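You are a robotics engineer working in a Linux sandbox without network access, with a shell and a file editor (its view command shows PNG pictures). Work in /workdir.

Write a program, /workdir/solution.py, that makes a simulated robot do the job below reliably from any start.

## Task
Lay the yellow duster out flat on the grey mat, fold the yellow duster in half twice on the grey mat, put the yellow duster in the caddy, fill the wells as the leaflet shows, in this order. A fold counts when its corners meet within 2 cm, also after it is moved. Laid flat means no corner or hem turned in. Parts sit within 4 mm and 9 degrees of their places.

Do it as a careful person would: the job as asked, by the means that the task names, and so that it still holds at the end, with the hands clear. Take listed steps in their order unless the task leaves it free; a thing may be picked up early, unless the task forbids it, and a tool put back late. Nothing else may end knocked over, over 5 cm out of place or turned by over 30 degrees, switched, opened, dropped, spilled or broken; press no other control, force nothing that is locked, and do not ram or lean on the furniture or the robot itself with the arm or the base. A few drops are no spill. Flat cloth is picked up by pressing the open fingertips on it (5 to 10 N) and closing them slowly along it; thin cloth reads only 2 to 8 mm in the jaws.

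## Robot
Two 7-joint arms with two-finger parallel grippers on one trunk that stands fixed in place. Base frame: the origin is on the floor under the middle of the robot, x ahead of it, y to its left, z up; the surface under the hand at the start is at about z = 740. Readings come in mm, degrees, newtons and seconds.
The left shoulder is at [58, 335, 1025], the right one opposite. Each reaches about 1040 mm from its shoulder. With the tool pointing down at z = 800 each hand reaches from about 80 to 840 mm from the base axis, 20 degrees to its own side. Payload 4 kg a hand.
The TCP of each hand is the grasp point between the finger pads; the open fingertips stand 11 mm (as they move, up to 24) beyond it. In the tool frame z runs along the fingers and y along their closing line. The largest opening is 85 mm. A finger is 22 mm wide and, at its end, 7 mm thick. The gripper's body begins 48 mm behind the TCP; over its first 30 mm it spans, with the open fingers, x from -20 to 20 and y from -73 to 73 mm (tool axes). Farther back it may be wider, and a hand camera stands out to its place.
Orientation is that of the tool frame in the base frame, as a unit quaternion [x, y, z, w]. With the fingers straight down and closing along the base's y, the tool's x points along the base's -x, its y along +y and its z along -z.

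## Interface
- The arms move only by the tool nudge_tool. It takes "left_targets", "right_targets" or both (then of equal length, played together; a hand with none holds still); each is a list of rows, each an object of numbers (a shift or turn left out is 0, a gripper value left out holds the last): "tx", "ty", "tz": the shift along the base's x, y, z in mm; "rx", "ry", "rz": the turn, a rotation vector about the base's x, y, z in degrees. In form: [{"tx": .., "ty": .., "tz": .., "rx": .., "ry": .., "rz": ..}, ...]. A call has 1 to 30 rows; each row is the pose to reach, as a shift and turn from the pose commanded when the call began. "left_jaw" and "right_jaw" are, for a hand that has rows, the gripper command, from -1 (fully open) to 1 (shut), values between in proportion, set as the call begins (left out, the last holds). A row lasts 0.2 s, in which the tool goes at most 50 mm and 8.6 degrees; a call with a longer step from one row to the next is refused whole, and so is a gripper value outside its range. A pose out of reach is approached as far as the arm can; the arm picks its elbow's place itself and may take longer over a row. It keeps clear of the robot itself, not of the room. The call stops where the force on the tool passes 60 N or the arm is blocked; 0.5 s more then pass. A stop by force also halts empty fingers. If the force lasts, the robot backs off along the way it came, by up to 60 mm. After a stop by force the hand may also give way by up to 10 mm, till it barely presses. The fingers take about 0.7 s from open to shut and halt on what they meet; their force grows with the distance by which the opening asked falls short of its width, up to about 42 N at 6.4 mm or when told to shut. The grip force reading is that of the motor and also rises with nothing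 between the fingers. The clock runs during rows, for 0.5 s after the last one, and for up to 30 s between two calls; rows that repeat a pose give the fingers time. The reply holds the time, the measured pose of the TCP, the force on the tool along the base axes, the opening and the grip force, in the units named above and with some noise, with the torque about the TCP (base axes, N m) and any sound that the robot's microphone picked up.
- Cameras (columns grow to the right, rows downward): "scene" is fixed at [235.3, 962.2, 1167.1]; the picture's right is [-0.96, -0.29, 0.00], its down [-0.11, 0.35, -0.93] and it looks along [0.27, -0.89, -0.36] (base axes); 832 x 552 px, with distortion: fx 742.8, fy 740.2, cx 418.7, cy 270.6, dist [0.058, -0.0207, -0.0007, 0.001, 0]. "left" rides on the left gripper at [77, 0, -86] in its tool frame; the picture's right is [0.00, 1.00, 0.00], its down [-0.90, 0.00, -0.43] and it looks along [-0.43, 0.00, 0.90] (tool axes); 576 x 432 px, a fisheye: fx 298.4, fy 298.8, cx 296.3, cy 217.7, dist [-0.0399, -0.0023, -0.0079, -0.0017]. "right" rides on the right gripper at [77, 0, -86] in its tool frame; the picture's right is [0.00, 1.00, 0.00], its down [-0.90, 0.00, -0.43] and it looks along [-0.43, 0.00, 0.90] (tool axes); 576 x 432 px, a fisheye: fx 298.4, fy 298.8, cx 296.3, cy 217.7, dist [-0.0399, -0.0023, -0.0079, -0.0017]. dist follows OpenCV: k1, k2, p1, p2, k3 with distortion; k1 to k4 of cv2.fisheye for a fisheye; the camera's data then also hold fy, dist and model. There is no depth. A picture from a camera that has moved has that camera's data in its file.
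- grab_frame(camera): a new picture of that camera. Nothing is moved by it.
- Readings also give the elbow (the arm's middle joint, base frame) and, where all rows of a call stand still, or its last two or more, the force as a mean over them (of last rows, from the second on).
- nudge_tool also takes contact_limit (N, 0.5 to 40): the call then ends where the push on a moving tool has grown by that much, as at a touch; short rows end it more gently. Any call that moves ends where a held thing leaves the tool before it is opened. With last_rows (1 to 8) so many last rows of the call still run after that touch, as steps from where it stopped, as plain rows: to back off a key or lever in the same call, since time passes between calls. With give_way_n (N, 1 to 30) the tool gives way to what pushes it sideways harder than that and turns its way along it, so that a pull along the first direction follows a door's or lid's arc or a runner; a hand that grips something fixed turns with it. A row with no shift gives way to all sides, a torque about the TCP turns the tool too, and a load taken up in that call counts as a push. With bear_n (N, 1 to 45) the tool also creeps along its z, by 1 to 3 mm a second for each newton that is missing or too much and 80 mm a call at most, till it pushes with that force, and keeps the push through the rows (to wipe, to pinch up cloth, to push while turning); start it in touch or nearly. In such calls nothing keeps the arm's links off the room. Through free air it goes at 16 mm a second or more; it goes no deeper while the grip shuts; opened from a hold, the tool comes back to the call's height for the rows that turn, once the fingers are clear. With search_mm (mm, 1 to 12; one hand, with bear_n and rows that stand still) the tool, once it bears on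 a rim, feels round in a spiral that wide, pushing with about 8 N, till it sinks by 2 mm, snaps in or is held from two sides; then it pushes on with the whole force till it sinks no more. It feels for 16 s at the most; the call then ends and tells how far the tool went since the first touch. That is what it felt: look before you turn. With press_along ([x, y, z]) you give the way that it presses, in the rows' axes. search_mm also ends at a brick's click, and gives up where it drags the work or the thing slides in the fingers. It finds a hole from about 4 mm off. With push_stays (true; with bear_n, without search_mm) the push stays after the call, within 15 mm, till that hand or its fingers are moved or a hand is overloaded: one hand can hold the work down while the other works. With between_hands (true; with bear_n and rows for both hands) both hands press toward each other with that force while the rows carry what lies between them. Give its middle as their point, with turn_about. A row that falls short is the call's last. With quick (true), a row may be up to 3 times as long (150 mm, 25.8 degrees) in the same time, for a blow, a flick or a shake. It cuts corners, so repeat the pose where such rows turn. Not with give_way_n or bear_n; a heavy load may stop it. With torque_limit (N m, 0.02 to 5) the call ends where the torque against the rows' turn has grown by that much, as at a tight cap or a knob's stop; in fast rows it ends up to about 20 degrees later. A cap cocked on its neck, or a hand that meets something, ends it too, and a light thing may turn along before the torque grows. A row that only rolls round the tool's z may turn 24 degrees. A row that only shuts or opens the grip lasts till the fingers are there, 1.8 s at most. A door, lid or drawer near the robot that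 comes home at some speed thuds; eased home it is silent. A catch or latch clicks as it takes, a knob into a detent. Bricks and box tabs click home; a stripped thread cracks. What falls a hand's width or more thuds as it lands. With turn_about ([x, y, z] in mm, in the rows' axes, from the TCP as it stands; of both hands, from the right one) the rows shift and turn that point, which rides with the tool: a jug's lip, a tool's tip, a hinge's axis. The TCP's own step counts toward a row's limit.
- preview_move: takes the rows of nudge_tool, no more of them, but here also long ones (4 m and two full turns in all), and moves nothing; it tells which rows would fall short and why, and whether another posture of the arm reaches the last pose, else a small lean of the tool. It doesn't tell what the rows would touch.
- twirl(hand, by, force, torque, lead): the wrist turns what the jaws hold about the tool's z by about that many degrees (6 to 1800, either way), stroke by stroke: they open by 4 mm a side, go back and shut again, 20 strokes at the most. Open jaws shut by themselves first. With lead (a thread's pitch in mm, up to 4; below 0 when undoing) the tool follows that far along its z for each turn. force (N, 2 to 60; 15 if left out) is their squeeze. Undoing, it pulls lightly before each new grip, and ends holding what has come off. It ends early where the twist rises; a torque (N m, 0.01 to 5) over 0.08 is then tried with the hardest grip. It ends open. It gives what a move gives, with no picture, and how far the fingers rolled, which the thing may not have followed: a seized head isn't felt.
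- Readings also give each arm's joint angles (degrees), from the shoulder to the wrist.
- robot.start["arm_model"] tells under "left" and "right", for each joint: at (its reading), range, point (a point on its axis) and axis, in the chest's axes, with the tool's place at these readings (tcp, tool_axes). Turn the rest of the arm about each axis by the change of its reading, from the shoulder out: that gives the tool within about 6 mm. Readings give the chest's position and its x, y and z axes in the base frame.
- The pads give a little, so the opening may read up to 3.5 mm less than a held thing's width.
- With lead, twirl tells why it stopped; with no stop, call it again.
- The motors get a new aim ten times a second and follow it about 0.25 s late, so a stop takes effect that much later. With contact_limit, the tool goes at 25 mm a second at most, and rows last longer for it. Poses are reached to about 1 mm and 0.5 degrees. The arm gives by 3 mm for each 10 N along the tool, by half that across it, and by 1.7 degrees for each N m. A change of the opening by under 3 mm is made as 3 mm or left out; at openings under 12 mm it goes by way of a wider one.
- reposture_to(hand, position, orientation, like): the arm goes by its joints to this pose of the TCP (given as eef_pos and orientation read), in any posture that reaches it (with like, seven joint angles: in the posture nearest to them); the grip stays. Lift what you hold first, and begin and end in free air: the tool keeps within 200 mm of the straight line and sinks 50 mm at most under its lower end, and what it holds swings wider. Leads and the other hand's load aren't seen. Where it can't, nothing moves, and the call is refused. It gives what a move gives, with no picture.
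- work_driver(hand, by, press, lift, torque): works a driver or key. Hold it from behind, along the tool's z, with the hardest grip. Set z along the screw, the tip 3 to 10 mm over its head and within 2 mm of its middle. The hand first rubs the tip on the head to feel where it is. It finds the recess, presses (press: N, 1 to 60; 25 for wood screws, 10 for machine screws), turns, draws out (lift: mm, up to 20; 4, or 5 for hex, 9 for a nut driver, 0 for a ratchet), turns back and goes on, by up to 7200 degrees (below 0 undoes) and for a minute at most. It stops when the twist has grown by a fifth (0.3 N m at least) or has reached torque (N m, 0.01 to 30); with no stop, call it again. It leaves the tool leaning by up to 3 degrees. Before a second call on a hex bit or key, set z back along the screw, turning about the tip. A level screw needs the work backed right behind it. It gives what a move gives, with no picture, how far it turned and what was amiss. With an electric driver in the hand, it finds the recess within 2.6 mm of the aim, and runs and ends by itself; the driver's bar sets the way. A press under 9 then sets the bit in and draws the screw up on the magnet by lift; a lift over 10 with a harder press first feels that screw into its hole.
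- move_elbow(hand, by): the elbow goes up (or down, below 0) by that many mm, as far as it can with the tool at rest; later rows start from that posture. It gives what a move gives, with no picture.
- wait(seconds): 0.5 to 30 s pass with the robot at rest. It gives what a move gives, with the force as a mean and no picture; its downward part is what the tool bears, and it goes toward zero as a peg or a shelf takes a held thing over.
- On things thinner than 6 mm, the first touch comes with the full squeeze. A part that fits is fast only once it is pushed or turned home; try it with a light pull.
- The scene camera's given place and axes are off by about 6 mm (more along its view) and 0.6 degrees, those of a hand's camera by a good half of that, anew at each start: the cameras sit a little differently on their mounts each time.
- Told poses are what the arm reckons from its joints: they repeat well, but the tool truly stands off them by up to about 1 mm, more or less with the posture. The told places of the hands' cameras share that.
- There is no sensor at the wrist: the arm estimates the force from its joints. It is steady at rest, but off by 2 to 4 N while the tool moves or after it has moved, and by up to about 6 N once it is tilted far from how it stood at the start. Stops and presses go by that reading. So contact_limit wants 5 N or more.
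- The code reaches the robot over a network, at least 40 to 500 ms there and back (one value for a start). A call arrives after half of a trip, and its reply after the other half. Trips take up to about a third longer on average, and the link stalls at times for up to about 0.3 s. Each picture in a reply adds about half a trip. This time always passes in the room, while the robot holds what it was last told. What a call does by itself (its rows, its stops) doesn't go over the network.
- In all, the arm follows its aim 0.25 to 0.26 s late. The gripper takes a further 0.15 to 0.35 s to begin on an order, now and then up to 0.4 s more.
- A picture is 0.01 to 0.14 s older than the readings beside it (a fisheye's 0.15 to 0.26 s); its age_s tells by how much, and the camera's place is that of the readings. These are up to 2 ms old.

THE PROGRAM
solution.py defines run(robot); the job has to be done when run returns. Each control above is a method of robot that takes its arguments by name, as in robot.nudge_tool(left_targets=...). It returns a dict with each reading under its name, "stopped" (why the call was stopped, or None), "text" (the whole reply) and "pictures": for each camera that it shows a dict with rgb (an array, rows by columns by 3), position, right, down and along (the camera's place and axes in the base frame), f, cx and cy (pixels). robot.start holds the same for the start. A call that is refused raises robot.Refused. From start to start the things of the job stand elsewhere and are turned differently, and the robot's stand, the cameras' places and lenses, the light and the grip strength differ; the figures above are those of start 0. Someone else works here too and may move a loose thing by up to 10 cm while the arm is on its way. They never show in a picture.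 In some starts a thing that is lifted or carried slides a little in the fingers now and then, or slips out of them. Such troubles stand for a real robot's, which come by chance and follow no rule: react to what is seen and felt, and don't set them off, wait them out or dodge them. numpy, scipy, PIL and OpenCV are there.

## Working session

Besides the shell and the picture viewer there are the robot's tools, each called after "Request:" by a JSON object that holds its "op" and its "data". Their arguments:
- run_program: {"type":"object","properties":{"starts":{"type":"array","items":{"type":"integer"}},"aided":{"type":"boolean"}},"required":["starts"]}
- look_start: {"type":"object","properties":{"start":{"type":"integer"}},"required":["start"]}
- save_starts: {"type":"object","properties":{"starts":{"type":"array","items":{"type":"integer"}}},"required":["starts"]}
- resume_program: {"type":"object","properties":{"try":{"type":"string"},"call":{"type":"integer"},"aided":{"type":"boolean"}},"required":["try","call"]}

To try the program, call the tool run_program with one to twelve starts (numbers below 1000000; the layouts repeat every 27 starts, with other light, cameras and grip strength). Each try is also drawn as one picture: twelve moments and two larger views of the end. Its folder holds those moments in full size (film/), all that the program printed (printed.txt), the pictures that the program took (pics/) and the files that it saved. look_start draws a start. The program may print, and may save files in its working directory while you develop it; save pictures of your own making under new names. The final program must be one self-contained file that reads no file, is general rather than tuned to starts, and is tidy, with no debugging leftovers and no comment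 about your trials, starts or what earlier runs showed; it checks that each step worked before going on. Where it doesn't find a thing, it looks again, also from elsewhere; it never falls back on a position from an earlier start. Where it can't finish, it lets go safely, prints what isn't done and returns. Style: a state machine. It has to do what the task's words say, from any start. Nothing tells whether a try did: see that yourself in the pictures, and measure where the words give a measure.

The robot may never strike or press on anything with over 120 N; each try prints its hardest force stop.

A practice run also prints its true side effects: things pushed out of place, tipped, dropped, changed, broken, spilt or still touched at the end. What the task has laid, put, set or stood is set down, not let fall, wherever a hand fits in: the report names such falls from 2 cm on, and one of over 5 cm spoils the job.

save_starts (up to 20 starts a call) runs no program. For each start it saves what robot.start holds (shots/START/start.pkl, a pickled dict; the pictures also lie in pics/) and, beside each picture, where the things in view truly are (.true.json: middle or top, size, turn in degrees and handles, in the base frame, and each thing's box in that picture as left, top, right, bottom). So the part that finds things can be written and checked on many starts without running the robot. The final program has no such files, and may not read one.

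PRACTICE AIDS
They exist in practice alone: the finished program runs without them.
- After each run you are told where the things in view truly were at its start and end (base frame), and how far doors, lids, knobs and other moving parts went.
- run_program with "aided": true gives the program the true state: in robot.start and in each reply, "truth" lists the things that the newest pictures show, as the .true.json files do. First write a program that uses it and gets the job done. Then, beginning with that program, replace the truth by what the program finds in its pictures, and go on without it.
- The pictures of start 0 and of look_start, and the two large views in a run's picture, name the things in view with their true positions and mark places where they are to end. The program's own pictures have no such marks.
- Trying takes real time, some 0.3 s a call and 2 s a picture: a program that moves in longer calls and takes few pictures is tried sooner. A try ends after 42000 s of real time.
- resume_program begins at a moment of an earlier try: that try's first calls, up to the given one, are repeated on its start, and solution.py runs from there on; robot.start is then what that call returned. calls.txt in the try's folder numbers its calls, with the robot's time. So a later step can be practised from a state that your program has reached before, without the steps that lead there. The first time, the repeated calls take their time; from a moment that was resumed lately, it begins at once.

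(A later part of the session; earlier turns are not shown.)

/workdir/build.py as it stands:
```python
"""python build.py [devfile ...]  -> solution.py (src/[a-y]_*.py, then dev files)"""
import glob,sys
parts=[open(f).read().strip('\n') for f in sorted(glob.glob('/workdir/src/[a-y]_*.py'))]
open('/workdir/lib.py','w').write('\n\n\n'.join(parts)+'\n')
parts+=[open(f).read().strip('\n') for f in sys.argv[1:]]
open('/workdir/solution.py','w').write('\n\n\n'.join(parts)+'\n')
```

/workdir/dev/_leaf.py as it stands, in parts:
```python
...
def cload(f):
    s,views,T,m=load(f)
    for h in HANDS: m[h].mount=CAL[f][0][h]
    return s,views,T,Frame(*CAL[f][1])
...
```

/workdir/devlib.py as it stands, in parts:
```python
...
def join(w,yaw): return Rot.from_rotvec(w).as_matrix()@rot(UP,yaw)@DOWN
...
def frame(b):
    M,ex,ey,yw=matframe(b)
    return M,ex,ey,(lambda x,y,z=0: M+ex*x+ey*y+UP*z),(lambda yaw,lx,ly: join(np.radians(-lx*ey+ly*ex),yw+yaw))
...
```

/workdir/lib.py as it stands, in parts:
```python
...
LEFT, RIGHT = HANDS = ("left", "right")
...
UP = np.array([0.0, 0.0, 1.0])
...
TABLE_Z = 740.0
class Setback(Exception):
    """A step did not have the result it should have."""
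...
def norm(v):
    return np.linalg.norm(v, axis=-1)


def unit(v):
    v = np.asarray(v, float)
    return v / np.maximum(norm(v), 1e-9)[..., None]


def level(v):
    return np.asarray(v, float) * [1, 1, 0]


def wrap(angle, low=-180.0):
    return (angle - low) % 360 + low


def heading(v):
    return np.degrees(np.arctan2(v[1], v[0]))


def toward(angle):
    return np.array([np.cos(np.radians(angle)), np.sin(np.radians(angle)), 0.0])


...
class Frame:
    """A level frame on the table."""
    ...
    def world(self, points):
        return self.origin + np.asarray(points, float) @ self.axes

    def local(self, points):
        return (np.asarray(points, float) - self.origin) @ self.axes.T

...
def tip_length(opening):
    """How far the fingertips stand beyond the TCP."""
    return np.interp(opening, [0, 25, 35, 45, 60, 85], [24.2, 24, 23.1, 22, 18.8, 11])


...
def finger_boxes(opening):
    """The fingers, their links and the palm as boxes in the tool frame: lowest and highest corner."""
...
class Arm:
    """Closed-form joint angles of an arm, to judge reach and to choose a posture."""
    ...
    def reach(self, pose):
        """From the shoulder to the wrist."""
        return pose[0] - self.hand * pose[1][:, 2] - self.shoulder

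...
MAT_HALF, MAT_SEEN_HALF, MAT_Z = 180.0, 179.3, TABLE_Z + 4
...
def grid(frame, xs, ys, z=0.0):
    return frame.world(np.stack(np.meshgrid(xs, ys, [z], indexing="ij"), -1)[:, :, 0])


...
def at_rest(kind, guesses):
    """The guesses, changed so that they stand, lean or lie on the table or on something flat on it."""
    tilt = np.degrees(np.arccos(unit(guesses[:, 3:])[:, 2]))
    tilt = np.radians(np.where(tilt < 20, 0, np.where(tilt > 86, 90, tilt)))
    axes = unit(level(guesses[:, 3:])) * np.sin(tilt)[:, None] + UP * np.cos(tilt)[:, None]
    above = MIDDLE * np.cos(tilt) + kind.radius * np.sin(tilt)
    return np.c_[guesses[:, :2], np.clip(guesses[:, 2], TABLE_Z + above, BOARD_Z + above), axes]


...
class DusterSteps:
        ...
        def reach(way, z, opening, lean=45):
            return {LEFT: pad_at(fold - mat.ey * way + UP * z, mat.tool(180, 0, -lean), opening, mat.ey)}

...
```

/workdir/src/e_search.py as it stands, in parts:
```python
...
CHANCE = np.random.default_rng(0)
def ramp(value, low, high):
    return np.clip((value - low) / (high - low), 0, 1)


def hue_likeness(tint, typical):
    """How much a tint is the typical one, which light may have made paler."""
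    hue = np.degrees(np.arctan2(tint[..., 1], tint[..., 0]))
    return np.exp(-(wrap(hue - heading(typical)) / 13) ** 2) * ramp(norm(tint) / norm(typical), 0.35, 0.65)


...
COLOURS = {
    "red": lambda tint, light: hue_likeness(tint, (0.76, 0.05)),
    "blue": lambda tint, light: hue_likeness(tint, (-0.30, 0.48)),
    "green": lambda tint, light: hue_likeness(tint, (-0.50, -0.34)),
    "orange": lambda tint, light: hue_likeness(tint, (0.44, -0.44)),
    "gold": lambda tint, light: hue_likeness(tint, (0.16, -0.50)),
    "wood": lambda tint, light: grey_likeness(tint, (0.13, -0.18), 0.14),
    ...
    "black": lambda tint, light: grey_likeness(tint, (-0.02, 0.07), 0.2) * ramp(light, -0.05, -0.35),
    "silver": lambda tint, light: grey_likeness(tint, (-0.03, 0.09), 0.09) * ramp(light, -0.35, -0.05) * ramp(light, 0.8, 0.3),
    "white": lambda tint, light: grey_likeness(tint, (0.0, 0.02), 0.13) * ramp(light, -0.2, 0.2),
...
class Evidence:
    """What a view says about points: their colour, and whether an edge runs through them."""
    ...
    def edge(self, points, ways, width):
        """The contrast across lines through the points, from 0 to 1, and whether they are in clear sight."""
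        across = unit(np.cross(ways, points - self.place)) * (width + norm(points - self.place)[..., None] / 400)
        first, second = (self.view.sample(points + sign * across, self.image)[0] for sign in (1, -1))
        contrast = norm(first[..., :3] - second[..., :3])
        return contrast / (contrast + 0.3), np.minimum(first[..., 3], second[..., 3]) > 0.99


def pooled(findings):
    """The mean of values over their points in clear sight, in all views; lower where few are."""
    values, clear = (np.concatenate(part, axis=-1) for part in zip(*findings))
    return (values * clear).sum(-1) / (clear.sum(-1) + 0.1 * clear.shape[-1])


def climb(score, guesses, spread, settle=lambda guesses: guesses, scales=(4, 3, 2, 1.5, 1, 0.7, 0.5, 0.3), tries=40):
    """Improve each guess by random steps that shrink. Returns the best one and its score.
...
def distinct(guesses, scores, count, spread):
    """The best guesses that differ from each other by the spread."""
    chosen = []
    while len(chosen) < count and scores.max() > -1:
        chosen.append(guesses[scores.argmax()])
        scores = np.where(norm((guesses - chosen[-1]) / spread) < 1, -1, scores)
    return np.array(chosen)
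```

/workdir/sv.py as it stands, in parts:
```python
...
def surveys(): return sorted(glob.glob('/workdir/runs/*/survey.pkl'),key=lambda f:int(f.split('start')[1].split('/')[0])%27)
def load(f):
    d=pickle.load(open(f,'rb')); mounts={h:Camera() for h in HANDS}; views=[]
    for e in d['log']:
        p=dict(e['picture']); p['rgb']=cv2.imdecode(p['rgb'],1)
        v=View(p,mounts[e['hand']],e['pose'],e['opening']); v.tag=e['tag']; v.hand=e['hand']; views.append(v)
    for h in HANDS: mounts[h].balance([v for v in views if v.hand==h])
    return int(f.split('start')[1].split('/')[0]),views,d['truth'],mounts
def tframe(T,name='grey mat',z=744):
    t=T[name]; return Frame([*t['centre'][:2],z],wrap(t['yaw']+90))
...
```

```bash
cd /workdir; python - <<'E'
import re
p='src/e_search.py'; s=open(p).read()
s=s.replace('''def hue_likeness(tint, typical):
    """How much a tint is the typical one, which light may have made paler."""
    hue = np.degrees(np.arctan2(tint[..., 1], tint[..., 0]))
    return np.exp(-(wrap(hue - heading(typical)) / 13) ** 2) * ramp(norm(tint) / norm(typical), 0.35, 0.65)''','''def hue_likeness(tint, typical, spread):
    """How much a tint is the typical one, which light may have made paler."""
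    hue = np.degrees(np.arctan2(tint[..., 1], tint[..., 0]))
    return np.exp(-(wrap(hue - heading(typical)) / spread) ** 4) * ramp(norm(tint), 0.2, 0.38)''')
s=s.replace('(0.76, 0.05))','(0.76, 0.05), 22)').replace('(-0.30, 0.48))','(-0.32, 0.48), 25)').replace('(-0.50, -0.34))','(-0.50, -0.34), 16)').replace('(0.44, -0.44))','(0.44, -0.44), 18)').replace('(0.16, -0.50))','(0.14, -0.50), 15)')
s=s.replace("ramp(light, 0.8, 0.3)","ramp(light, 0.9, 0.35)")
open(p,'w').write(s)
E
cat > src/f_caddy.py <<'E'
# ---------------------------------------------------------------- seeing the caddy and the leaflet

CADDY_Z, CADDY_DEPTH = TABLE_Z + 30, 24.0
CADDY_HALF, BAY_X, BAY_HALF = (155.0, 103.0), -49.0, (100.0, 97.0)
WELL_ROWS, WELL_PITCH, WELL_PLAY = (127.8, 76.0), 47.75, 2.0
LEAFLET_HALF, LEAFLET_SLOPE = 210.0, np.array([193.0, 0.0, 265.0])


def line(start, end, step):
    """Points along a line, and its direction at each."""
    start, end = np.array(start, float), np.array(end, float)
    count = int(norm(end - start) / step) + 1
    return np.c_[start + (end - start) * ((np.arange(count) + 0.5) / count)[:, None], np.tile(unit(end - start), (count, 1))]


def rectangle(x, half, step, z=0.0):
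    corners = [[x + half[0] * i, half[1] * j, z] for i, j in ((1, 1), (-1, 1), (-1, -1), (1, -1))]
    return np.concatenate([line(corners[k - 1], corners[k], step) for k in range(4)])


def well_place(kind):
    """The middle of the well's mouth in the caddy's frame. The wells are filled from the left, back row first."""
    row, column = divmod(KINDS.index(kind), 4)
    return np.array([WELL_ROWS[row], (1.5 - column) * WELL_PITCH, 0.0])


def fit_frame(views, z, lines, patches, guesses):
    """Fit a level frame at the height z, given guesses of its x, y and yaw. Returns it with its score.

    In that frame there are edges along the lines, and each patch of points has, or has not, a colour.
    """
    def score(guesses, width):
        cos, sin = np.cos(np.radians(guesses[:, 2:])), np.sin(np.radians(guesses[:, 2:]))

        def turned(v):
            return np.stack(np.broadcast_arrays(cos * v[:, 0] - sin * v[:, 1], sin * v[:, 0] + cos * v[:, 1], v[:, 2]), -1)

        origins = np.c_[guesses[:, :2], np.full(len(guesses), z)][:, None]
        total = pooled([view.edge(origins + turned(lines[:, :3]), turned(lines[:, 3:]), width) for view in views])
        for points, colour, wanted in patches:
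            findings = [view.colour(colour, origins + turned(points)) for view in views]
            total = total * np.sqrt(pooled([(value if wanted else 1 - value, clear) for value, clear in findings]))
        return total

    spread = np.array([1, 1, 0.4])
    best, value = climb(score, distinct(guesses, score(guesses, 5), 12, 15 * spread), spread, scales=(10, 7, 5, 3, 2, 1, 0.6, 0.3))
    return Frame([*best[:2], z], best[2]), value


def guesses_round(frame, reach, swing, count):
    return np.r_[frame.origin[:2], frame.yaw] + CHANCE.uniform(-1, 1, (count, 3)) * [reach, reach, swing]


def fit_caddy(views, guesses, empty=KINDS):
    """The frame at the middle of the caddy's top, with x toward the wells."""
    ways = np.array([toward(angle) for angle in range(18, 360, 36)])
    rims = [np.c_[well_place(kind) + ways * (kind.radius + WELL_PLAY), np.cross(UP, ways)] for kind in empty]
    lines = np.concatenate([rectangle(0, CADDY_HALF, 20), rectangle(BAY_X, BAY_HALF, 30), *rims])
    plate = np.array([[x, y * WELL_PITCH, 0] for x in (58, 100, 147) for y in range(-2, 3)])
    around = rectangle(0, np.add(CADDY_HALF, 15), 60, TABLE_Z - CADDY_Z)[:, :3]
    return fit_frame(views, CADDY_Z, lines, [(plate, "wood", True), (around, "wood", False)], guesses)


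def leaflet_edges(step):
    right, left = np.outer([-1, 1], [0, LEAFLET_HALF, 0])
    return np.concatenate([line(right, left, step), line(left, left + LEAFLET_SLOPE, step), line(right, right + LEAFLET_SLOPE, step)])


def fit_leaflet(views, guesses):
    """The frame at the middle of the leaflet's lower edge, with x the way that it leans."""
    foot = line([0, -LEAFLET_HALF, 0], [0, LEAFLET_HALF, 0], 25)[:, :3]
    face = np.concatenate([foot + LEAFLET_SLOPE * share for share in (0.03, 0.2)])
    around = np.concatenate([foot - [10, 0, 0], [[x, y * (LEAFLET_HALF + 12), 0] for x in (-10, 0, 10) for y in (-1, 1)]])
    return fit_frame(views, TABLE_Z, leaflet_edges(20), [(face, "table", False), (around, "table", True)], guesses)
E
cat > src/e_things.py <<'E'
# ---------------------------------------------------------------- the bottles

@dataclass(frozen=True)
class Kind:
    """A bottle's colours, its radius, and the heights of its shoulder, its neck, its cap's rim and its top."""
    name: str
    colour: str
    cap: str
    radius: float
    shoulder: float
    neck: float
    rim: float
    height: float


PAINT, GLUE, DAUBER = (15.0, 56, 62, 74, 74), (17.0, 56, 62, 74, 92), (11.0, 46, 46, 56, 60)
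CAP_RADIUS, MIDDLE = 9.8, 28.0

# In the order of the leaflet's steps and wells.
KINDS = [Kind("silver paint", "silver", "white", *PAINT), Kind("gold paint", "gold", "white", *PAINT),
         Kind("black paint", "black", "white", *PAINT), Kind("glue", "white", "orange", *GLUE),
         *(Kind(colour + " dauber", colour, "white", *DAUBER) for colour in ("red", "blue", "green", "orange"))]


class Bottle:
    """A bottle at a place. Its guess is the point MIDDLE above its foot, then its axis from foot to cap."""

    def __init__(self, kind, guess, score=1.0):
        self.kind, self.guess, self.score = kind, np.array(guess, float), score
        self.middle, self.axis = self.guess[:3], self.guess[3:]

    @classmethod
    def standing(cls, kind, foot):
        return cls(kind, np.r_[foot + UP * MIDDLE, UP])

    def at(self, height):
        return self.middle + np.multiply.outer(np.subtract(height, MIDDLE), self.axis)

    def gap(self, other):
        return norm(self.at([0, 60]) - other.at([0, 60])).max()

    def balls(self):
        """Middles and radii of balls that fill it."""
        kind = self.kind
        heights = np.r_[np.linspace(0.6 * kind.radius, kind.neck - 0.6 * kind.radius, 8), kind.rim - 6, kind.height - 5]
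        return np.c_[self.at(heights), [kind.radius] * 8 + [CAP_RADIUS, 6]]
E
cat > src/g_bottles.py <<'E'
# ---------------------------------------------------------------- seeing the bottles

BOARD_Z = TABLE_Z + 6
BOTTLE_SPREAD = np.array([1, 1, 0.6, 0.04, 0.04, 0.04])


def bottle_score(kind, views, guesses, width):
    """How well the views show such a bottle at each guess.

    Its marks have a height, a radius and an arc: 0 at the outline's side, 1 facing the camera, -1 facing away.
    """
    outline = [(h, kind.radius, 0) for h in np.linspace(3, kind.shoulder - 3, 6)]
    outline += [(h, CAP_RADIUS, 0) for h in (kind.neck + 4, kind.rim - 2)]
    outline += [(h, r, arc) for h, r, arcs in ((0, kind.radius, (0.3, 0.6, 0.9)), (kind.rim, CAP_RADIUS, (-0.4, -0.8)),
                                               (kind.neck, CAP_RADIUS, (0.5, 0.85)), (kind.shoulder, kind.radius, (-0.25,))) for arc in arcs]
    body = list(itertools.product((5, 14, 24, kind.shoulder - 6), [kind.radius], (0.45, 0.8)))
    cap = [(kind.rim - 2, 5, 0), (kind.rim - 2, 6, 0.7)]
    heights, radii, arcs = np.repeat(outline + body + cap, 2, 0).T
    sides = np.resize([1, -1], len(arcs))
    first_body, first_cap = 2 * len(outline), 2 * len(outline + body)
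    middles, axes = guesses[:, None, :3], guesses[:, None, 3:]
    spine = middles + axes * (heights - MIDDLE)[:, None]
    edges, bodies, caps = [], [], []
    for view in views:
        across = np.cross(axes, view.place - middles)
        grazing = np.arcsin(np.minimum(radii / np.maximum(norm(across), 1), 0.9))
        from_below = ((view.place - spine) * axes).sum(-1) < 0
        facing = np.sign(arcs) * np.where(from_below & np.isin(heights, (0, kind.rim)), -1, 1)
        angles = (grazing + np.abs(arcs) * (facing * np.pi / 2 - grazing))[..., None]
        across, front = unit(across) * sides[:, None], np.cross(unit(across), axes)
        points = spine + radii[:, None] * (np.cos(angles) * across + np.sin(angles) * front)
        ways = np.where(arcs[:, None] == 0, axes, np.cos(angles) * front - np.sin(angles) * across)
        edges.append(view.edge(points[:, :first_body], ways[:, :first_body], width))
        bodies.append(view.colour(kind.colour, points[:, first_body:first_cap]))
        caps.append(view.colour(kind.cap, points[:, first_cap:]))
    return pooled(edges) * np.sqrt(pooled(bodies) * (0.1 + 0.9 * pooled(caps)))


def at_rest(kind, guesses):
    """The guesses, changed so that they stand, lean or lie on the table or on something flat on it."""
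    tilt = np.degrees(np.arccos(unit(guesses[:, 3:])[:, 2]))
    tilt = np.radians(np.where(tilt < 20, 0, np.where(tilt > 85, 90, tilt)))
    axes = unit(level(guesses[:, 3:])) * np.sin(tilt)[:, None] + UP * np.cos(tilt)[:, None]
    above = MIDDLE * np.cos(tilt) + kind.radius * np.sin(tilt)
    return np.c_[guesses[:, :2], np.clip(guesses[:, 2], TABLE_Z + above, BOARD_Z + above), axes]


def fit_bottle(kind, views, seeds, others=()):
    """The best bottle of the kind with its middle near one of the seeds, and not inside the others."""
    balls = np.concatenate([other.balls() for other in others] + [np.zeros((1, 4))])

    def score(guesses, width):
        free = (norm(guesses[:, None, :3] - balls[:, :3]) > balls[:, 3] + kind.radius - 6).all(1)
        leaning = np.abs(guesses[:, 5] - 0.5) < 0.49
        return bottle_score(kind, views, guesses, width) * free * (1 - 0.06 * leaning)

    rise = ramp(seeds[:, 2:], TABLE_Z + kind.radius + 4, TABLE_Z + MIDDLE + 4) ** 2
    guesses = at_rest(kind, np.c_[seeds, unit(level(CHANCE.normal(size=seeds.shape))) * np.sqrt(1 - rise ** 2) + UP * rise])
    guesses = distinct(guesses, score(guesses, 2.5), 20, 10 * BOTTLE_SPREAD)
    return Bottle(kind, *climb(score, guesses, BOTTLE_SPREAD, lambda guesses: at_rest(kind, guesses), (5, 4, 4, 3, 2, 2, 1, 1, 0.5, 0.3)))


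def refit_bottle(bottle, views, others=(), reach=8):
    """Search again round a bottle."""
    seeds = bottle.middle + CHANCE.normal(size=(1500, 3)) * [reach, reach, 4]
    return fit_bottle(bottle.kind, views, seeds, others)


def find_bottle(kind, views, frame, xs, ys, others=()):
    """Search a part of the table for the bottle, most of all where its colour is."""
    places = np.stack([grid(frame, np.arange(*xs, 5.0), np.arange(*ys, 5.0), TABLE_Z + z - frame.origin[2]) for z in (13, 21, 29, 35)], 2)
    likeness = pooled([view.colour(kind.colour, places[..., None, :]) for view in views])
    weights = np.maximum(cv2.blur(likeness, (3, 3)) - 0.7 * cv2.blur(likeness, (13, 13)), 0).ravel() ** 3 + 1e-9
    seeds = CHANCE.choice(places.reshape(-1, 3), 3000, p=weights / weights.sum())
    first = fit_bottle(kind, views, seeds + CHANCE.normal(size=seeds.shape) * 2, others)
    return max(first, refit_bottle(first, views, others), key=lambda bottle: bottle.score)
E
mv src/e_search.py src/e_fit.py
cat > dev/_t_b.py <<'E'
from dev._bt import *
from multiprocessing import Pool
cv2.setNumThreads(1)
def one(f):
    s,views,T,mat=cload(f); TC=tframe(T,'caddy',770)
    E={v.tag:Evidence(v) for v in views if v.tag in('b1','b2','b3','b4','caddy','wells')}; ev=[e for k,e in E.items() if k!='wells']
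    t0=time.time(); out=[]; G={}
    C,sc=fit_caddy([E['caddy']],guesses_round(Frame(mat.at(0,320),mat.yaw),120,25,3000)); out.append('C %.2f %s'%(sc,TC.local(C.at(100,0))[:2].round(1)-[100,0]))
    C,sc=fit_caddy([E['wells']],guesses_round(C,4,2,100)); out.append('%.2f %s'%(sc,TC.local(C.at(100,0))[:2].round(1)-[100,0]))
    L,sc=fit_leaflet(ev,guesses_round(Frame(C.at(240,0),C.yaw),130,25,3000)); TL=tframe(T,'caddy leaflet',740); out.append('L %.2f %s'%(sc,TL.local(L.at(96.5,210))[:2].round()-[0,210]))
    for kind in KINDS[::-1]: G[kind]=find_bottle(kind,ev,C,(-240,300),(90,420),G.values())
    for kind in KINDS[::-1]:
        b=G[kind]; e,dt=err(kind,b.guess,T); out.append('%s %.2f%s'%(kind.name[:3],b.score,' %.1f/%.0f/%.0f'%(norm(e[:2]),e[2],dt) if norm(e)>2.7 or abs(dt)>2.5 else ''))
    return s%27,'%.0fs '%(time.time()-t0)+'|'.join(out),dict(G={k.name:v.guess for k,v in G.items()},C=(C.origin,C.yaw),L=(L.origin,L.yaw),M=(mat.origin,mat.yaw))
if __name__=='__main__':
    R={}
    for s,l,G in Pool(2).imap(one,surveys()): print(s,l,flush=True); R[s]=G
    pickle.dump(R,open('dev/bottles.pkl','wb'))
E
python build.py; OMP_NUM_THREADS=1 python -c "exec(open('dev/_t_b.py').read())"
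```

```text
0 9s C 0.44 [ 0.7 -1.5]|0.44 [ 0.5 -1.9]|L 0.34 [3. 8.]|ora 0.35|gre 0.34|blu 0.41|red 0.40|glu 0.29|bla 0.49|gol 0.32|sil 0.30
1 8s C 0.43 [-2.8  0.8]|0.50 [-1.6  0.4]|L 0.38 [0. 4.]|ora 0.33|gre 0.32 2.7/2/0|blu 0.46|red 0.42|glu 0.34|bla 0.39|gol 0.39|sil 0.33
2 9s C 0.41 [-0.5  0.8]|0.47 [0.2 1.1]|L 0.38 [ 1. -2.]|ora 0.42|gre 0.45|blu 0.43|red 0.43|glu 0.47|bla 0.48|gol 0.45|sil 0.39
3 8s C 0.43 [0.4 1.2]|0.44 [1.6 0.7]|L 0.39 [2. 6.]|ora 0.41|gre 0.32|blu 0.41|red 0.37|glu 0.33|bla 0.40|gol 0.45|sil 0.39
4 8s C 0.47 [0.5 0.2]|0.45 [0.8 0.1]|L 0.30 [ 5. -5.]|ora 0.42|gre 0.30|blu 0.47|red 0.41|glu 0.40|bla 0.41|gol 0.39|sil 0.35
5 8s C 0.39 [-0.8 -0.7]|0.45 [1.6 0.6]|L 0.35 [2. 9.]|ora 0.36|gre 0.40|blu 0.39|red 0.39|glu 0.41|bla 0.41|gol 0.38|sil 0.33
6 8s C 0.42 [-1.  -0.2]|0.46 [-0.8 -0.6]|L 0.42 [5. 7.]|ora 0.38|gre 0.45|blu 0.44|red 0.43|glu 0.39|bla 0.41|gol 0.40|sil 0.32
7 8s C 0.40 [0.5 1. ]|0.49 [0.4 0.5]|L 0.38 [1. 8.]|ora 0.44|gre 0.34|blu 0.42|red 0.46|glu 0.38|bla 0.36|gol 0.43|sil 0.38
8 8s C 0.41 [-1.  -0.1]|0.44 [-1.  -0.7]|L 0.34 [ 2. -3.]|ora 0.33|gre 0.42|blu 0.33|red 0.38|glu 0.36|bla 0.34|gol 0.44|sil 0.33
9 8s C 0.41 [-1.2  1.5]|0.46 [-0.6  0.8]|L 0.39 [4. 9.]|ora 0.37|gre 0.39|blu 0.41|red 0.39|glu 0.39|bla 0.36|gol 0.40|sil 0.35
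10 8s C 0.43 [-0.1  0.1]|0.49 [0.1 0.1]|L 0.30 [3. 4.]|ora 0.41|gre 0.41|blu 0.37|red 0.47|glu 0.42|bla 0.49|gol 0.36|sil 0.33
11 8s C 0.38 [-0.8  0.7]|0.47 [-0.8  0. ]|L 0.33 [4. 3.]|ora 0.40|gre 0.37|blu 0.41|red 0.40|glu 0.45|bla 0.44|gol 0.39|sil 0.28
12 10s C 0.48 [-0.8  0.6]|0.44 [1.5 2.5]|L 0.28 [2. 8.]|ora 0.30|gre 0.29|blu 0.32|red 0.39|glu 0.32|bla 0.41|gol 0.31|sil 0.31
13 10s C 0.42 [0.  0.8]|0.50 [-0.1  0.8]|L 0.38 [ 1. -3.]|ora 0.44|gre 0.45|blu 0.43|red 0.47|glu 0.40|bla 0.50|gol 0.44|sil 0.38
14 13s C 0.44 [-1.4  1.2]|0.47 [-0.6  0.3]|L 0.39 [ 1. -2.]|ora 0.41|gre 0.36|blu 0.44|red 0.44|glu 0.49|bla 0.34|gol 0.40|sil 0.31
15 13s C 0.46 [-0.7 -0.5]|0.35 [-0.7 -0.8]|L 0.30 [0. 6.]|ora 0.37|gre 0.40|blu 0.39|red 0.42|glu 0.30|bla 0.35|gol 0.44|sil 0.34
16 12s C 0.46 [-0.1  0.1]|0.51 [-0.1 -0.4]|L 0.28 [3. 2.]|ora 0.37|gre 0.32|blu 0.41|red 0.43|glu 0.33|bla 0.41|gol 0.33|sil 0.30
17 12s C 0.37 [-0.6  0.4]|0.44 [-0.5 -0.2]|L 0.31 [3. 9.]|ora 0.37|gre 0.36|blu 0.38|red 0.45|glu 0.46|bla 0.42|gol 0.36|sil 0.37
18 12s C 0.46 [1.5 0.6]|0.40 [ 1.  -0.2]|L 0.40 [3. 8.]|ora 0.38|gre 0.36|blu 0.43|red 0.43|glu 0.38|bla 0.40|gol 0.41|sil 0.36
19 12s C 0.42 [ 1.3 -0. ]|0.48 [ 1.3 -0.5]|L 0.39 [ 6. -2.]|ora 0.37|gre 0.42|blu 0.44|red 0.36|glu 0.49|bla 0.47|gol 0.42|sil 0.32
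20 13s C 0.40 [-0.9  0. ]|0.48 [-0.7  0.7]|L 0.36 [ 1. -4.]|ora 0.38|gre 0.35|blu 0.37|red 0.40|glu 0.36|bla 0.45|gol 0.38|sil 0.23
21 13s C 0.44 [ 0.6 -0.6]|0.43 [ 1.1 -0.8]|L 0.39 [ 4. 12.]|ora 0.40|gre 0.44|blu 0.42|red 0.40|glu 0.34|bla 0.40|gol 0.37|sil 0.29
22 13s C 0.39 [-0.6  0.5]|0.41 [-0.2 -0.1]|L 0.39 [ 2. 10.]|ora 0.35|gre 0.34|blu 0.36|red 0.41|glu 0.35|bla 0.29|gol 0.29|sil 0.25
23 12s C 0.42 [0.7 0.1]|0.51 [ 1.4 -0.5]|L 0.38 [4. 8.]|ora 0.43|gre 0.45|blu 0.41|red 0.42|glu 0.39|bla 0.38|gol 0.42|sil 0.38
24 11s C 0.41 [-0.6  1.3]|0.49 [-1.   0.9]|L 0.40 [1. 8.]|ora 0.38|gre 0.31|blu 0.40|red 0.43|glu 0.42 0.9/3/0|bla 0.48|gol 0.38|sil 0.35
25 12s C 0.41 [-0.1 -0.5]|0.49 [ 0.  -1.2]|L 0.34 [ 5. -4.]|ora 0.44|gre 0.40|blu 0.38|red 0.41|glu 0.42|bla 0.43|gol 0.46|sil 0.34
26 12s C 0.41 [-0.2  1. ]|0.48 [-0.6  0.3]|L 0.37 [1. 6.]|ora 0.35|gre 0.40|blu 0.33 1.2/3/1|red 0.43|glu 0.40|bla 0.50|gol 0.40|sil 0.37
```

```bash
cd /workdir; cat > src/i_plan.py <<'E'
# ---------------------------------------------------------------- planning how to move a bottle

FINGER_GAP = 3.5
WRIST_BOXES = np.array([[[-58, -28, -125], [-28, 28, -73]], [[18, -26, -122], [104, 26, -72]],
                        [[-44, -44, -300], [44, 44, -88]], [[30, -50, -172], [84, 50, -120]]])
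ROLLS = np.arange(-180, 180, 15)


@dataclass(frozen=True)
class Grasp:
    """The fingertips' height along a bottle, the fingers' angle to its axis, and whether the camera faces its foot."""
    kind: Kind
    height: float
    angle: float
    sees_foot: bool

    @property
    def opening(self):
        return 2 * (self.kind.radius + FINGER_GAP)

    def poses(self, bottle, rolls):
        """Places and tools, the hand being rolled round the bottle from straight above it."""
        axis, (cos, sin, _) = bottle.axis, toward(self.angle)
        down = unit(axis * axis[2] - UP + [1e-6, 0, 0])
        inward = np.outer(np.cos(np.radians(rolls)), down) + np.outer(np.sin(np.radians(rolls)), np.cross(axis, down))
        x, z = (axis * sin + inward * cos) * (-1 if self.sees_foot else 1), inward * sin - axis * cos
        beyond = np.clip(self.kind.radius - 2.5 - 11 * abs(cos), 0, 10 * sin)
        return bottle.at(self.height) + inward * beyond - z * tip_length(2 * self.kind.radius), np.stack([x, np.cross(z, x), z], -1)

    def pose(self, bottle, roll):
        places, tools = self.poses(bottle, [roll])
        return places[0], tools[0]

    def cost(self):
        """Low for a long line of contact near the bottle's middle."""
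        bottle, heights = Bottle.standing(self.kind, 0 * UP), np.arange(0.5, self.kind.shoulder)
        place, tool = self.pose(bottle, 0)
        x, _, z = ((bottle.at(heights) - place) @ tool).T
        held = heights[(np.abs(x) < 11) & (z < tip_length(2 * self.kind.radius))]
        return 0.6 * max(16 - len(held), 0) + 0.08 * abs(held.mean() - MIDDLE) if len(held) > 6 else np.inf


class Planner:
    """Chooses grasps and places that the arm reaches and that keep the hand clear of everything else."""

    def __init__(self, arm, mat, caddy, leaflet, bottles):
        self.arm, self.mat, self.caddy, self.leaflet = arm, mat, caddy, leaflet
        rims = [caddy.world(rectangle(0, CADDY_HALF, 7, z)[:, :3]) for z in (0, -15)] + [leaflet.world(leaflet_edges(12)[:, :3])]
        self.balls = np.concatenate([np.pad(np.concatenate(rims), ((0, 0), (0, 1)))] + [bottle.balls() for bottle in bottles])

    def ground(self, points):
        """The height of what lies under the points."""
        def on(frame, half):
            return (np.abs(frame.local(points)[..., :2]) < half).all(-1)

        x, y, _ = np.moveaxis(self.leaflet.local(points), -1, 0)
        slope = np.clip(x / LEAFLET_SLOPE[0], 0, 1) * LEAFLET_SLOPE[2] * (np.abs(y) < LEAFLET_HALF)
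        return np.select([on(self.caddy, CADDY_HALF), on(self.mat, MAT_HALF)], [CADDY_Z + 2, MAT_Z], TABLE_Z + slope)

    def clearance(self, places, tools, opening):
        """For each pose the least gap between the hand and anything else. The fingertips may come nearer to the ground."""
        boxes = np.concatenate([finger_boxes(opening), WRIST_BOXES])
        corners = np.array([corner for box in boxes for corner in itertools.product(*box.T)])
        points = places[:, None] + corners @ tools.transpose(0, 2, 1)
        gaps = (points[..., 2] - self.ground(points) + 2.5 * (corners[:, 2] > 0)).min(1)
        balls = self.balls[norm(self.balls[:, :3] - places.mean(0)) < 220]
        for k in np.flatnonzero(gaps > -10):
            beyond = np.abs(((balls[:, :3] - places[k]) @ tools[k])[:, None] - boxes.mean(1)) - np.ptp(boxes, axis=1) / 2
            gaps[k] = np.min(norm(np.maximum(beyond, 0)) + np.minimum(beyond.max(-1), 0) - balls[:, 3:], initial=gaps[k])
        return gaps

    def reach_cost(self, place, tool):
        poses = (place, tool), (np.r_[place[:2], CARRY_Z], tool)
        slack = min(min(self.arm.slack(pose), (norm(level(self.arm.reach(pose))) - 200) / 4) for pose in poses)
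        return np.inf if slack < 2 else 0.2 * max(20 - slack, 0)

    def best_roll(self, grasp, bottle):
        """The least cost of having the bottle so in the hand at its place, and the roll for it."""
        places, tools = grasp.poses(bottle, ROLLS)
        gaps = self.clearance(places, tools, grasp.opening)
        costs = 2 * np.maximum(4 - gaps, 0) + 0.5 * np.maximum(2 - gaps, 0) ** 2 + 0.1 * np.maximum(12 - gaps, 0)
        costs += 12 * np.abs(tools[:, 2, 1]) + 6 * (1 + tools[:, 2, 2])
        best = np.inf, 0
        for k in np.argsort(costs):
            if costs[k] < min(best[0], 60):
                best = min(best, (costs[k] + self.reach_cost(places[k], tools[k]), ROLLS[k]))
        return best

    def waiting_places(self, kind):
        """Free places on the mat, standing or lying, from which the bottle is easy to take, each with its cost."""
        for x, y in itertools.product((-110, -30, 50), (90, 0)):
            spot = self.mat.at(x, y)
            back = level(self.arm.shoulder - spot)
            if 500 < norm(back) < 690 and norm(level(self.balls[:, :3] - spot)).min() > 70:
                yield Bottle.standing(kind, spot), 8
                yield from ((Bottle(kind, np.r_[spot + UP * kind.radius, toward(heading(back) + swing)]), 14) for swing in (0, -40, 40))

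    def plan(self, bottle, well, direct=False):
        """The best way toward the well: a grasp, its roll here, the bottle's next place and the roll there."""
        kind, best = bottle.kind, (np.inf, None)
        goals = [(well, 0)] + ([] if direct else list(self.waiting_places(kind)))
        grasps = [Grasp(kind, height, angle, sees_foot) for height in (12, 20, 28, 32, 36, 40)
                  for angle in (0, 15, 30, 40, 48, 60, 75, 90, 105, 120) for sees_foot in (True, False) if angle or sees_foot]
        for grasp in sorted(grasps, key=Grasp.cost):
            cost = grasp.cost() + (0 if grasp.sees_foot else 5 if grasp.angle < 70 else 0)
            here, roll = self.best_roll(grasp, bottle) if cost < best[0] else (np.inf, 0)
            for goal, detour in goals:
                if cost + here + detour < best[0]:
                    there, next_roll = self.best_roll(grasp, goal)
                    if cost + here + detour + there < best[0]:
                        best = cost + here + detour + there, (grasp, roll, goal, next_roll)
        self.cost = best[0]
        if best[1] is None:
            raise Setback(f"there is no way to take the {kind.name}")
        return best[1]
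E
sed -i 's/^FINGER_GAP = 3.5/FINGER_GAP, CARRY_Z = 3.5, TABLE_Z + 170/' src/i_plan.py
cat > dev/_t_p.py <<'E'
from dev._bt import *
from multiprocessing import Pool
R=pickle.load(open('dev/bottles.pkl','rb')); arm=Arm(pickle.load(open('shots/0/start.pkl','rb')),LEFT)
def one(s):
    r=R[s]; C,L,M=(Frame(*r[k]) for k in 'CLM'); B={k:Bottle(k,r['G'][k.name]) for k in KINDS}; out=[]; t0=time.time()
    for kind in KINDS:
        well=Bottle.standing(kind,C.world(well_place(kind)-UP*CADDY_DEPTH))
        for n in range(3):
            P=Planner(arm,M,C,L,[b for k,b in B.items() if k!=kind]); b=B[kind]
            try: g,roll,goal,r2=P.plan(b,well)
            except Setback as e: out.append('!!'+kind.name); B[kind]=well; break
            c1=P.clearance(*g.poses(b,[roll]),g.opening)[0]; c2=P.clearance(*g.poses(goal,[r2]),g.opening)[0]
            if g.angle or P.cost>5 or goal is not well:
                out.append('%s t%.0f h%d a%d%s r%d>%s $%.0f c%.0f/%.0f'%(kind.name[:3],np.degrees(np.arccos(b.axis[2])),g.height,g.angle,'' if g.sees_foot else 'X',roll,'W' if goal is well else 'S' if goal.axis[2]>.5 else 'L',P.cost,c1,c2))
            B[kind]=goal
            if goal is well: break
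    return '%d %.0fs '%(s,time.time()-t0)+' | '.join(out)
if __name__=='__main__':
    for l in Pool(2).imap(one,range(27)): print(l,flush=True)
E
python build.py; OMP_NUM_THREADS=1 python -c "exec(open('dev/_t_p.py').read())"
```

```text
0 7s sil t0 h40 a15 r-165>W $2 c19/14 | blu t90 h36 a40 r0>W $9 c6/6
1 7s sil t90 h40 a48 r0>W $7 c7/9 | red t54 h32 a30 r0>W $9 c4/3 | gre t90 h32 a30 r0>W $11 c6/3
2 11s sil t90 h40 a40 r0>W $9 c5/10 | gol t90 h40 a60X r0>W $14 c6/7 | red t90 h28 a90X r0>L $16 c6/5 | red t90 h40 a75X r0>W $7 c5/6 | ora t90 h28 a105 r0>L $16 c6/5 | ora t90 h40 a75X r0>W $7 c5/4
3 10s gol t90 h36 a48 r0>W $9 c7/4 | bla t90 h28 a90X r0>L $15 c9/8 | bla t90 h40 a48 r0>W $6 c5/9 | red t90 h28 a105 r0>L $16 c6/5 | red t90 h40 a75X r0>W $7 c5/4 | gre t90 h28 a105 r0>L $16 c6/5 | gre t90 h32 a30 r0>W $9 c4/3 | ora t90 h40 a75X r0>W $7 c7/4
4 11s sil t90 h20 a105X r0>L $17 c5/6 | sil t90 h40 a48 r0>W $6 c5/9 | gol t0 h40 a15 r-45>W $2 c28/14 | bla t0 h36 a15 r-90>W $2 c42/8 | glu t0 h32 a15 r-180>W $2 c14/6 | red t33 h36 a30 r0>W $7 c6/7 | gre t90 h40 a75X r0>S $15 c5/13 | ora t35 h36 a30 r0>W $7 c5/7
5 9s sil t90 h40 a60X r0>W $11 c7/7 | ora t90 h28 a105 r0>L $16 c6/5 | ora t90 h40 a75X r0>W $7 c5/4
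6 11s sil t90 h28 a90 r0>L $15 c10/8 | sil t90 h40 a40 r0>W $6 c5/10 | red t90 h28 a105 r0>L $16 c5/5 | red t90 h32 a30 r0>W $9 c4/3
7 8s bla t90 h40 a48 r0>W $6 c7/9 | red t0 h32 a15 r-180>W $3 c17/6 | gre t90 h28 a90X r0>L $15 c4/5 | gre t90 h32 a30 r0>W $9 c4/3
8 10s sil t0 h40 a15 r90>W $2 c12/14 | gol t0 h40 a15 r45>W $2 c39/14 | bla t0 h40 a15 r0>W $2 c16/13 | glu t0 h40 a15 r-180>W $2 c42/13 | red t90 h40 a60 r0>W $12 c6/4 | blu t90 h12 a120 r0>L $38 c-1/5 | blu t90 h32 a30 r0>W $9 c4/3 | gre t52 h36 a40 r0>W $8 c5/6
9 8s gol t0 h40 a15 r-180>W $2 c46/14 | bla t0 h40 a15 r-180>W $2 c42/14 | glu t0 h36 a15 r-90>W $2 c21/10 | red t90 h28 a90 r0>L $15 c7/5 | red t90 h32 a30 r0>W $9 c4/3 | gre t0 h32 a15 r-45>W $3 c34/6
10 8s sil t90 h40 a48 r0>W $7 c6/4 | glu t90 h28 a90X r0>L $14 c11/10 | glu t90 h40 a48 r0>W $6 c6/9
11 8s sil t90 h40 a75X r0>S $18 c7/13 | glu t90 h40 a75X r0>W $7 c10/4 | gre t40 h36 a40 r0>W $7 c5/6 | ora t35 h36 a30 r0>W $7 c5/7
12 6s glu t70 h40 a75X r0>W $6 c23/4 | gre t90 h40 a60 r0>W $9 c7/4
13 9s sil t0 h40 a15 r-180>W $2 c25/14 | gol t0 h40 a15 r0>W $2 c15/14 | bla t0 h40 a15 r-180>W $2 c38/14 | glu t0 h40 a15 r-90>W $2 c22/14 | blu t90 h28 a105X r0>L $16 c6/5 | blu t90 h32 a30 r0>W $9 c4/3
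14 10s sil t53 h40 a30 r0>W $3 c5/12 | gol t0 h36 a15 r-45>W $2 c42/8 | bla t0 h36 a15 r-180>W $2 c18/8 | glu t90 h20 a105X r0>L $17 c8/8 | glu t90 h36 a48 r0>W $6 c6/5 | red t90 h40 a75X r0>W $10 c4/6 | gre t90 h36 a48 r0>W $12 c7/5
15 7s sil t90 h40 a60 r0>W $8 c5/4 | gol t90 h36 a48 r0>W $8 c7/5 | bla t90 h40 a48 r0>W $6 c6/9 | red t90 h28 a90X r0>L $15 c7/5 | red t90 h40 a75X r0>W $7 c5/6 | ora t90 h40 a75X r0>W $8 c7/4
16 10s bla t90 h32 a105X r0>L $16 c7/6 | bla t90 h40 a48 r0>W $6 c5/9 | blu t90 h28 a105 r0>L $16 c6/5 | blu t90 h32 a30 r0>W $9 c4/3 | ora t90 h40 a75X r0>W $7 c7/4
17 7s glu t90 h40 a75X r-15>W $14 c2/4 | gre t0 h32 a15 r-180>W $3 c14/6
18 8s gre t90 h40 a90X r0>L $16 c6/5 | gre t90 h32 a30 r0>W $9 c4/3
19 11s gol t90 h32 a105 r0>L $16 c8/6 | gol t90 h40 a40 r0>W $6 c5/10 | glu t90 h20 a90X r0>L $15 c12/10 | glu t90 h40 a48 r0>W $6 c6/9 | red t90 h12 a105 r0>L $17 c4/5 | red t90 h40 a75X r0>W $7 c5/4 | ora t90 h40 a75X r0>W $10 c6/4
20 7s gre t29 h32 a30 r0>W $6 c5/3
21 6s gol t0 h40 a15 r45>W $2 c15/14 | red t90 h40 a75X r0>W $7 c7/4 | ora t45 h40 a75X r0>W $8 c4/4
22 9s bla t90 h40 a48 r0>W $6 c6/9 | glu t0 h40 a15 r-180>W $2 c31/14 | blu t90 h28 a90 r0>L $15 c6/5 | blu t90 h32 a30 r0>W $9 c4/3
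23 5s blu t90 h36 a40 r0>W $13 c7/5 | ora t0 h32 a15 r-180>W $3 c33/6
24 5s glu t90 h40 a48 r0>W $6 c8/9 | blu t90 h36 a40 r0>W $11 c6/6 | gre t90 h28 a105 r0>L $16 c6/5 | gre t90 h32 a30 r0>W $9 c4/3
25 6s gol t90 h32 a105X r0>L $16 c7/6 | gol t90 h40 a48 r0>W $6 c5/7 | red t90 h40 a75X r0>W $7 c7/4 | gre t43 h36 a48 r0>W $8 c4/5 | ora t90 h40 a75X r0>W $10 c7/4
26 5s blu t90 h32 a75X r0>S $14 c6/5
```

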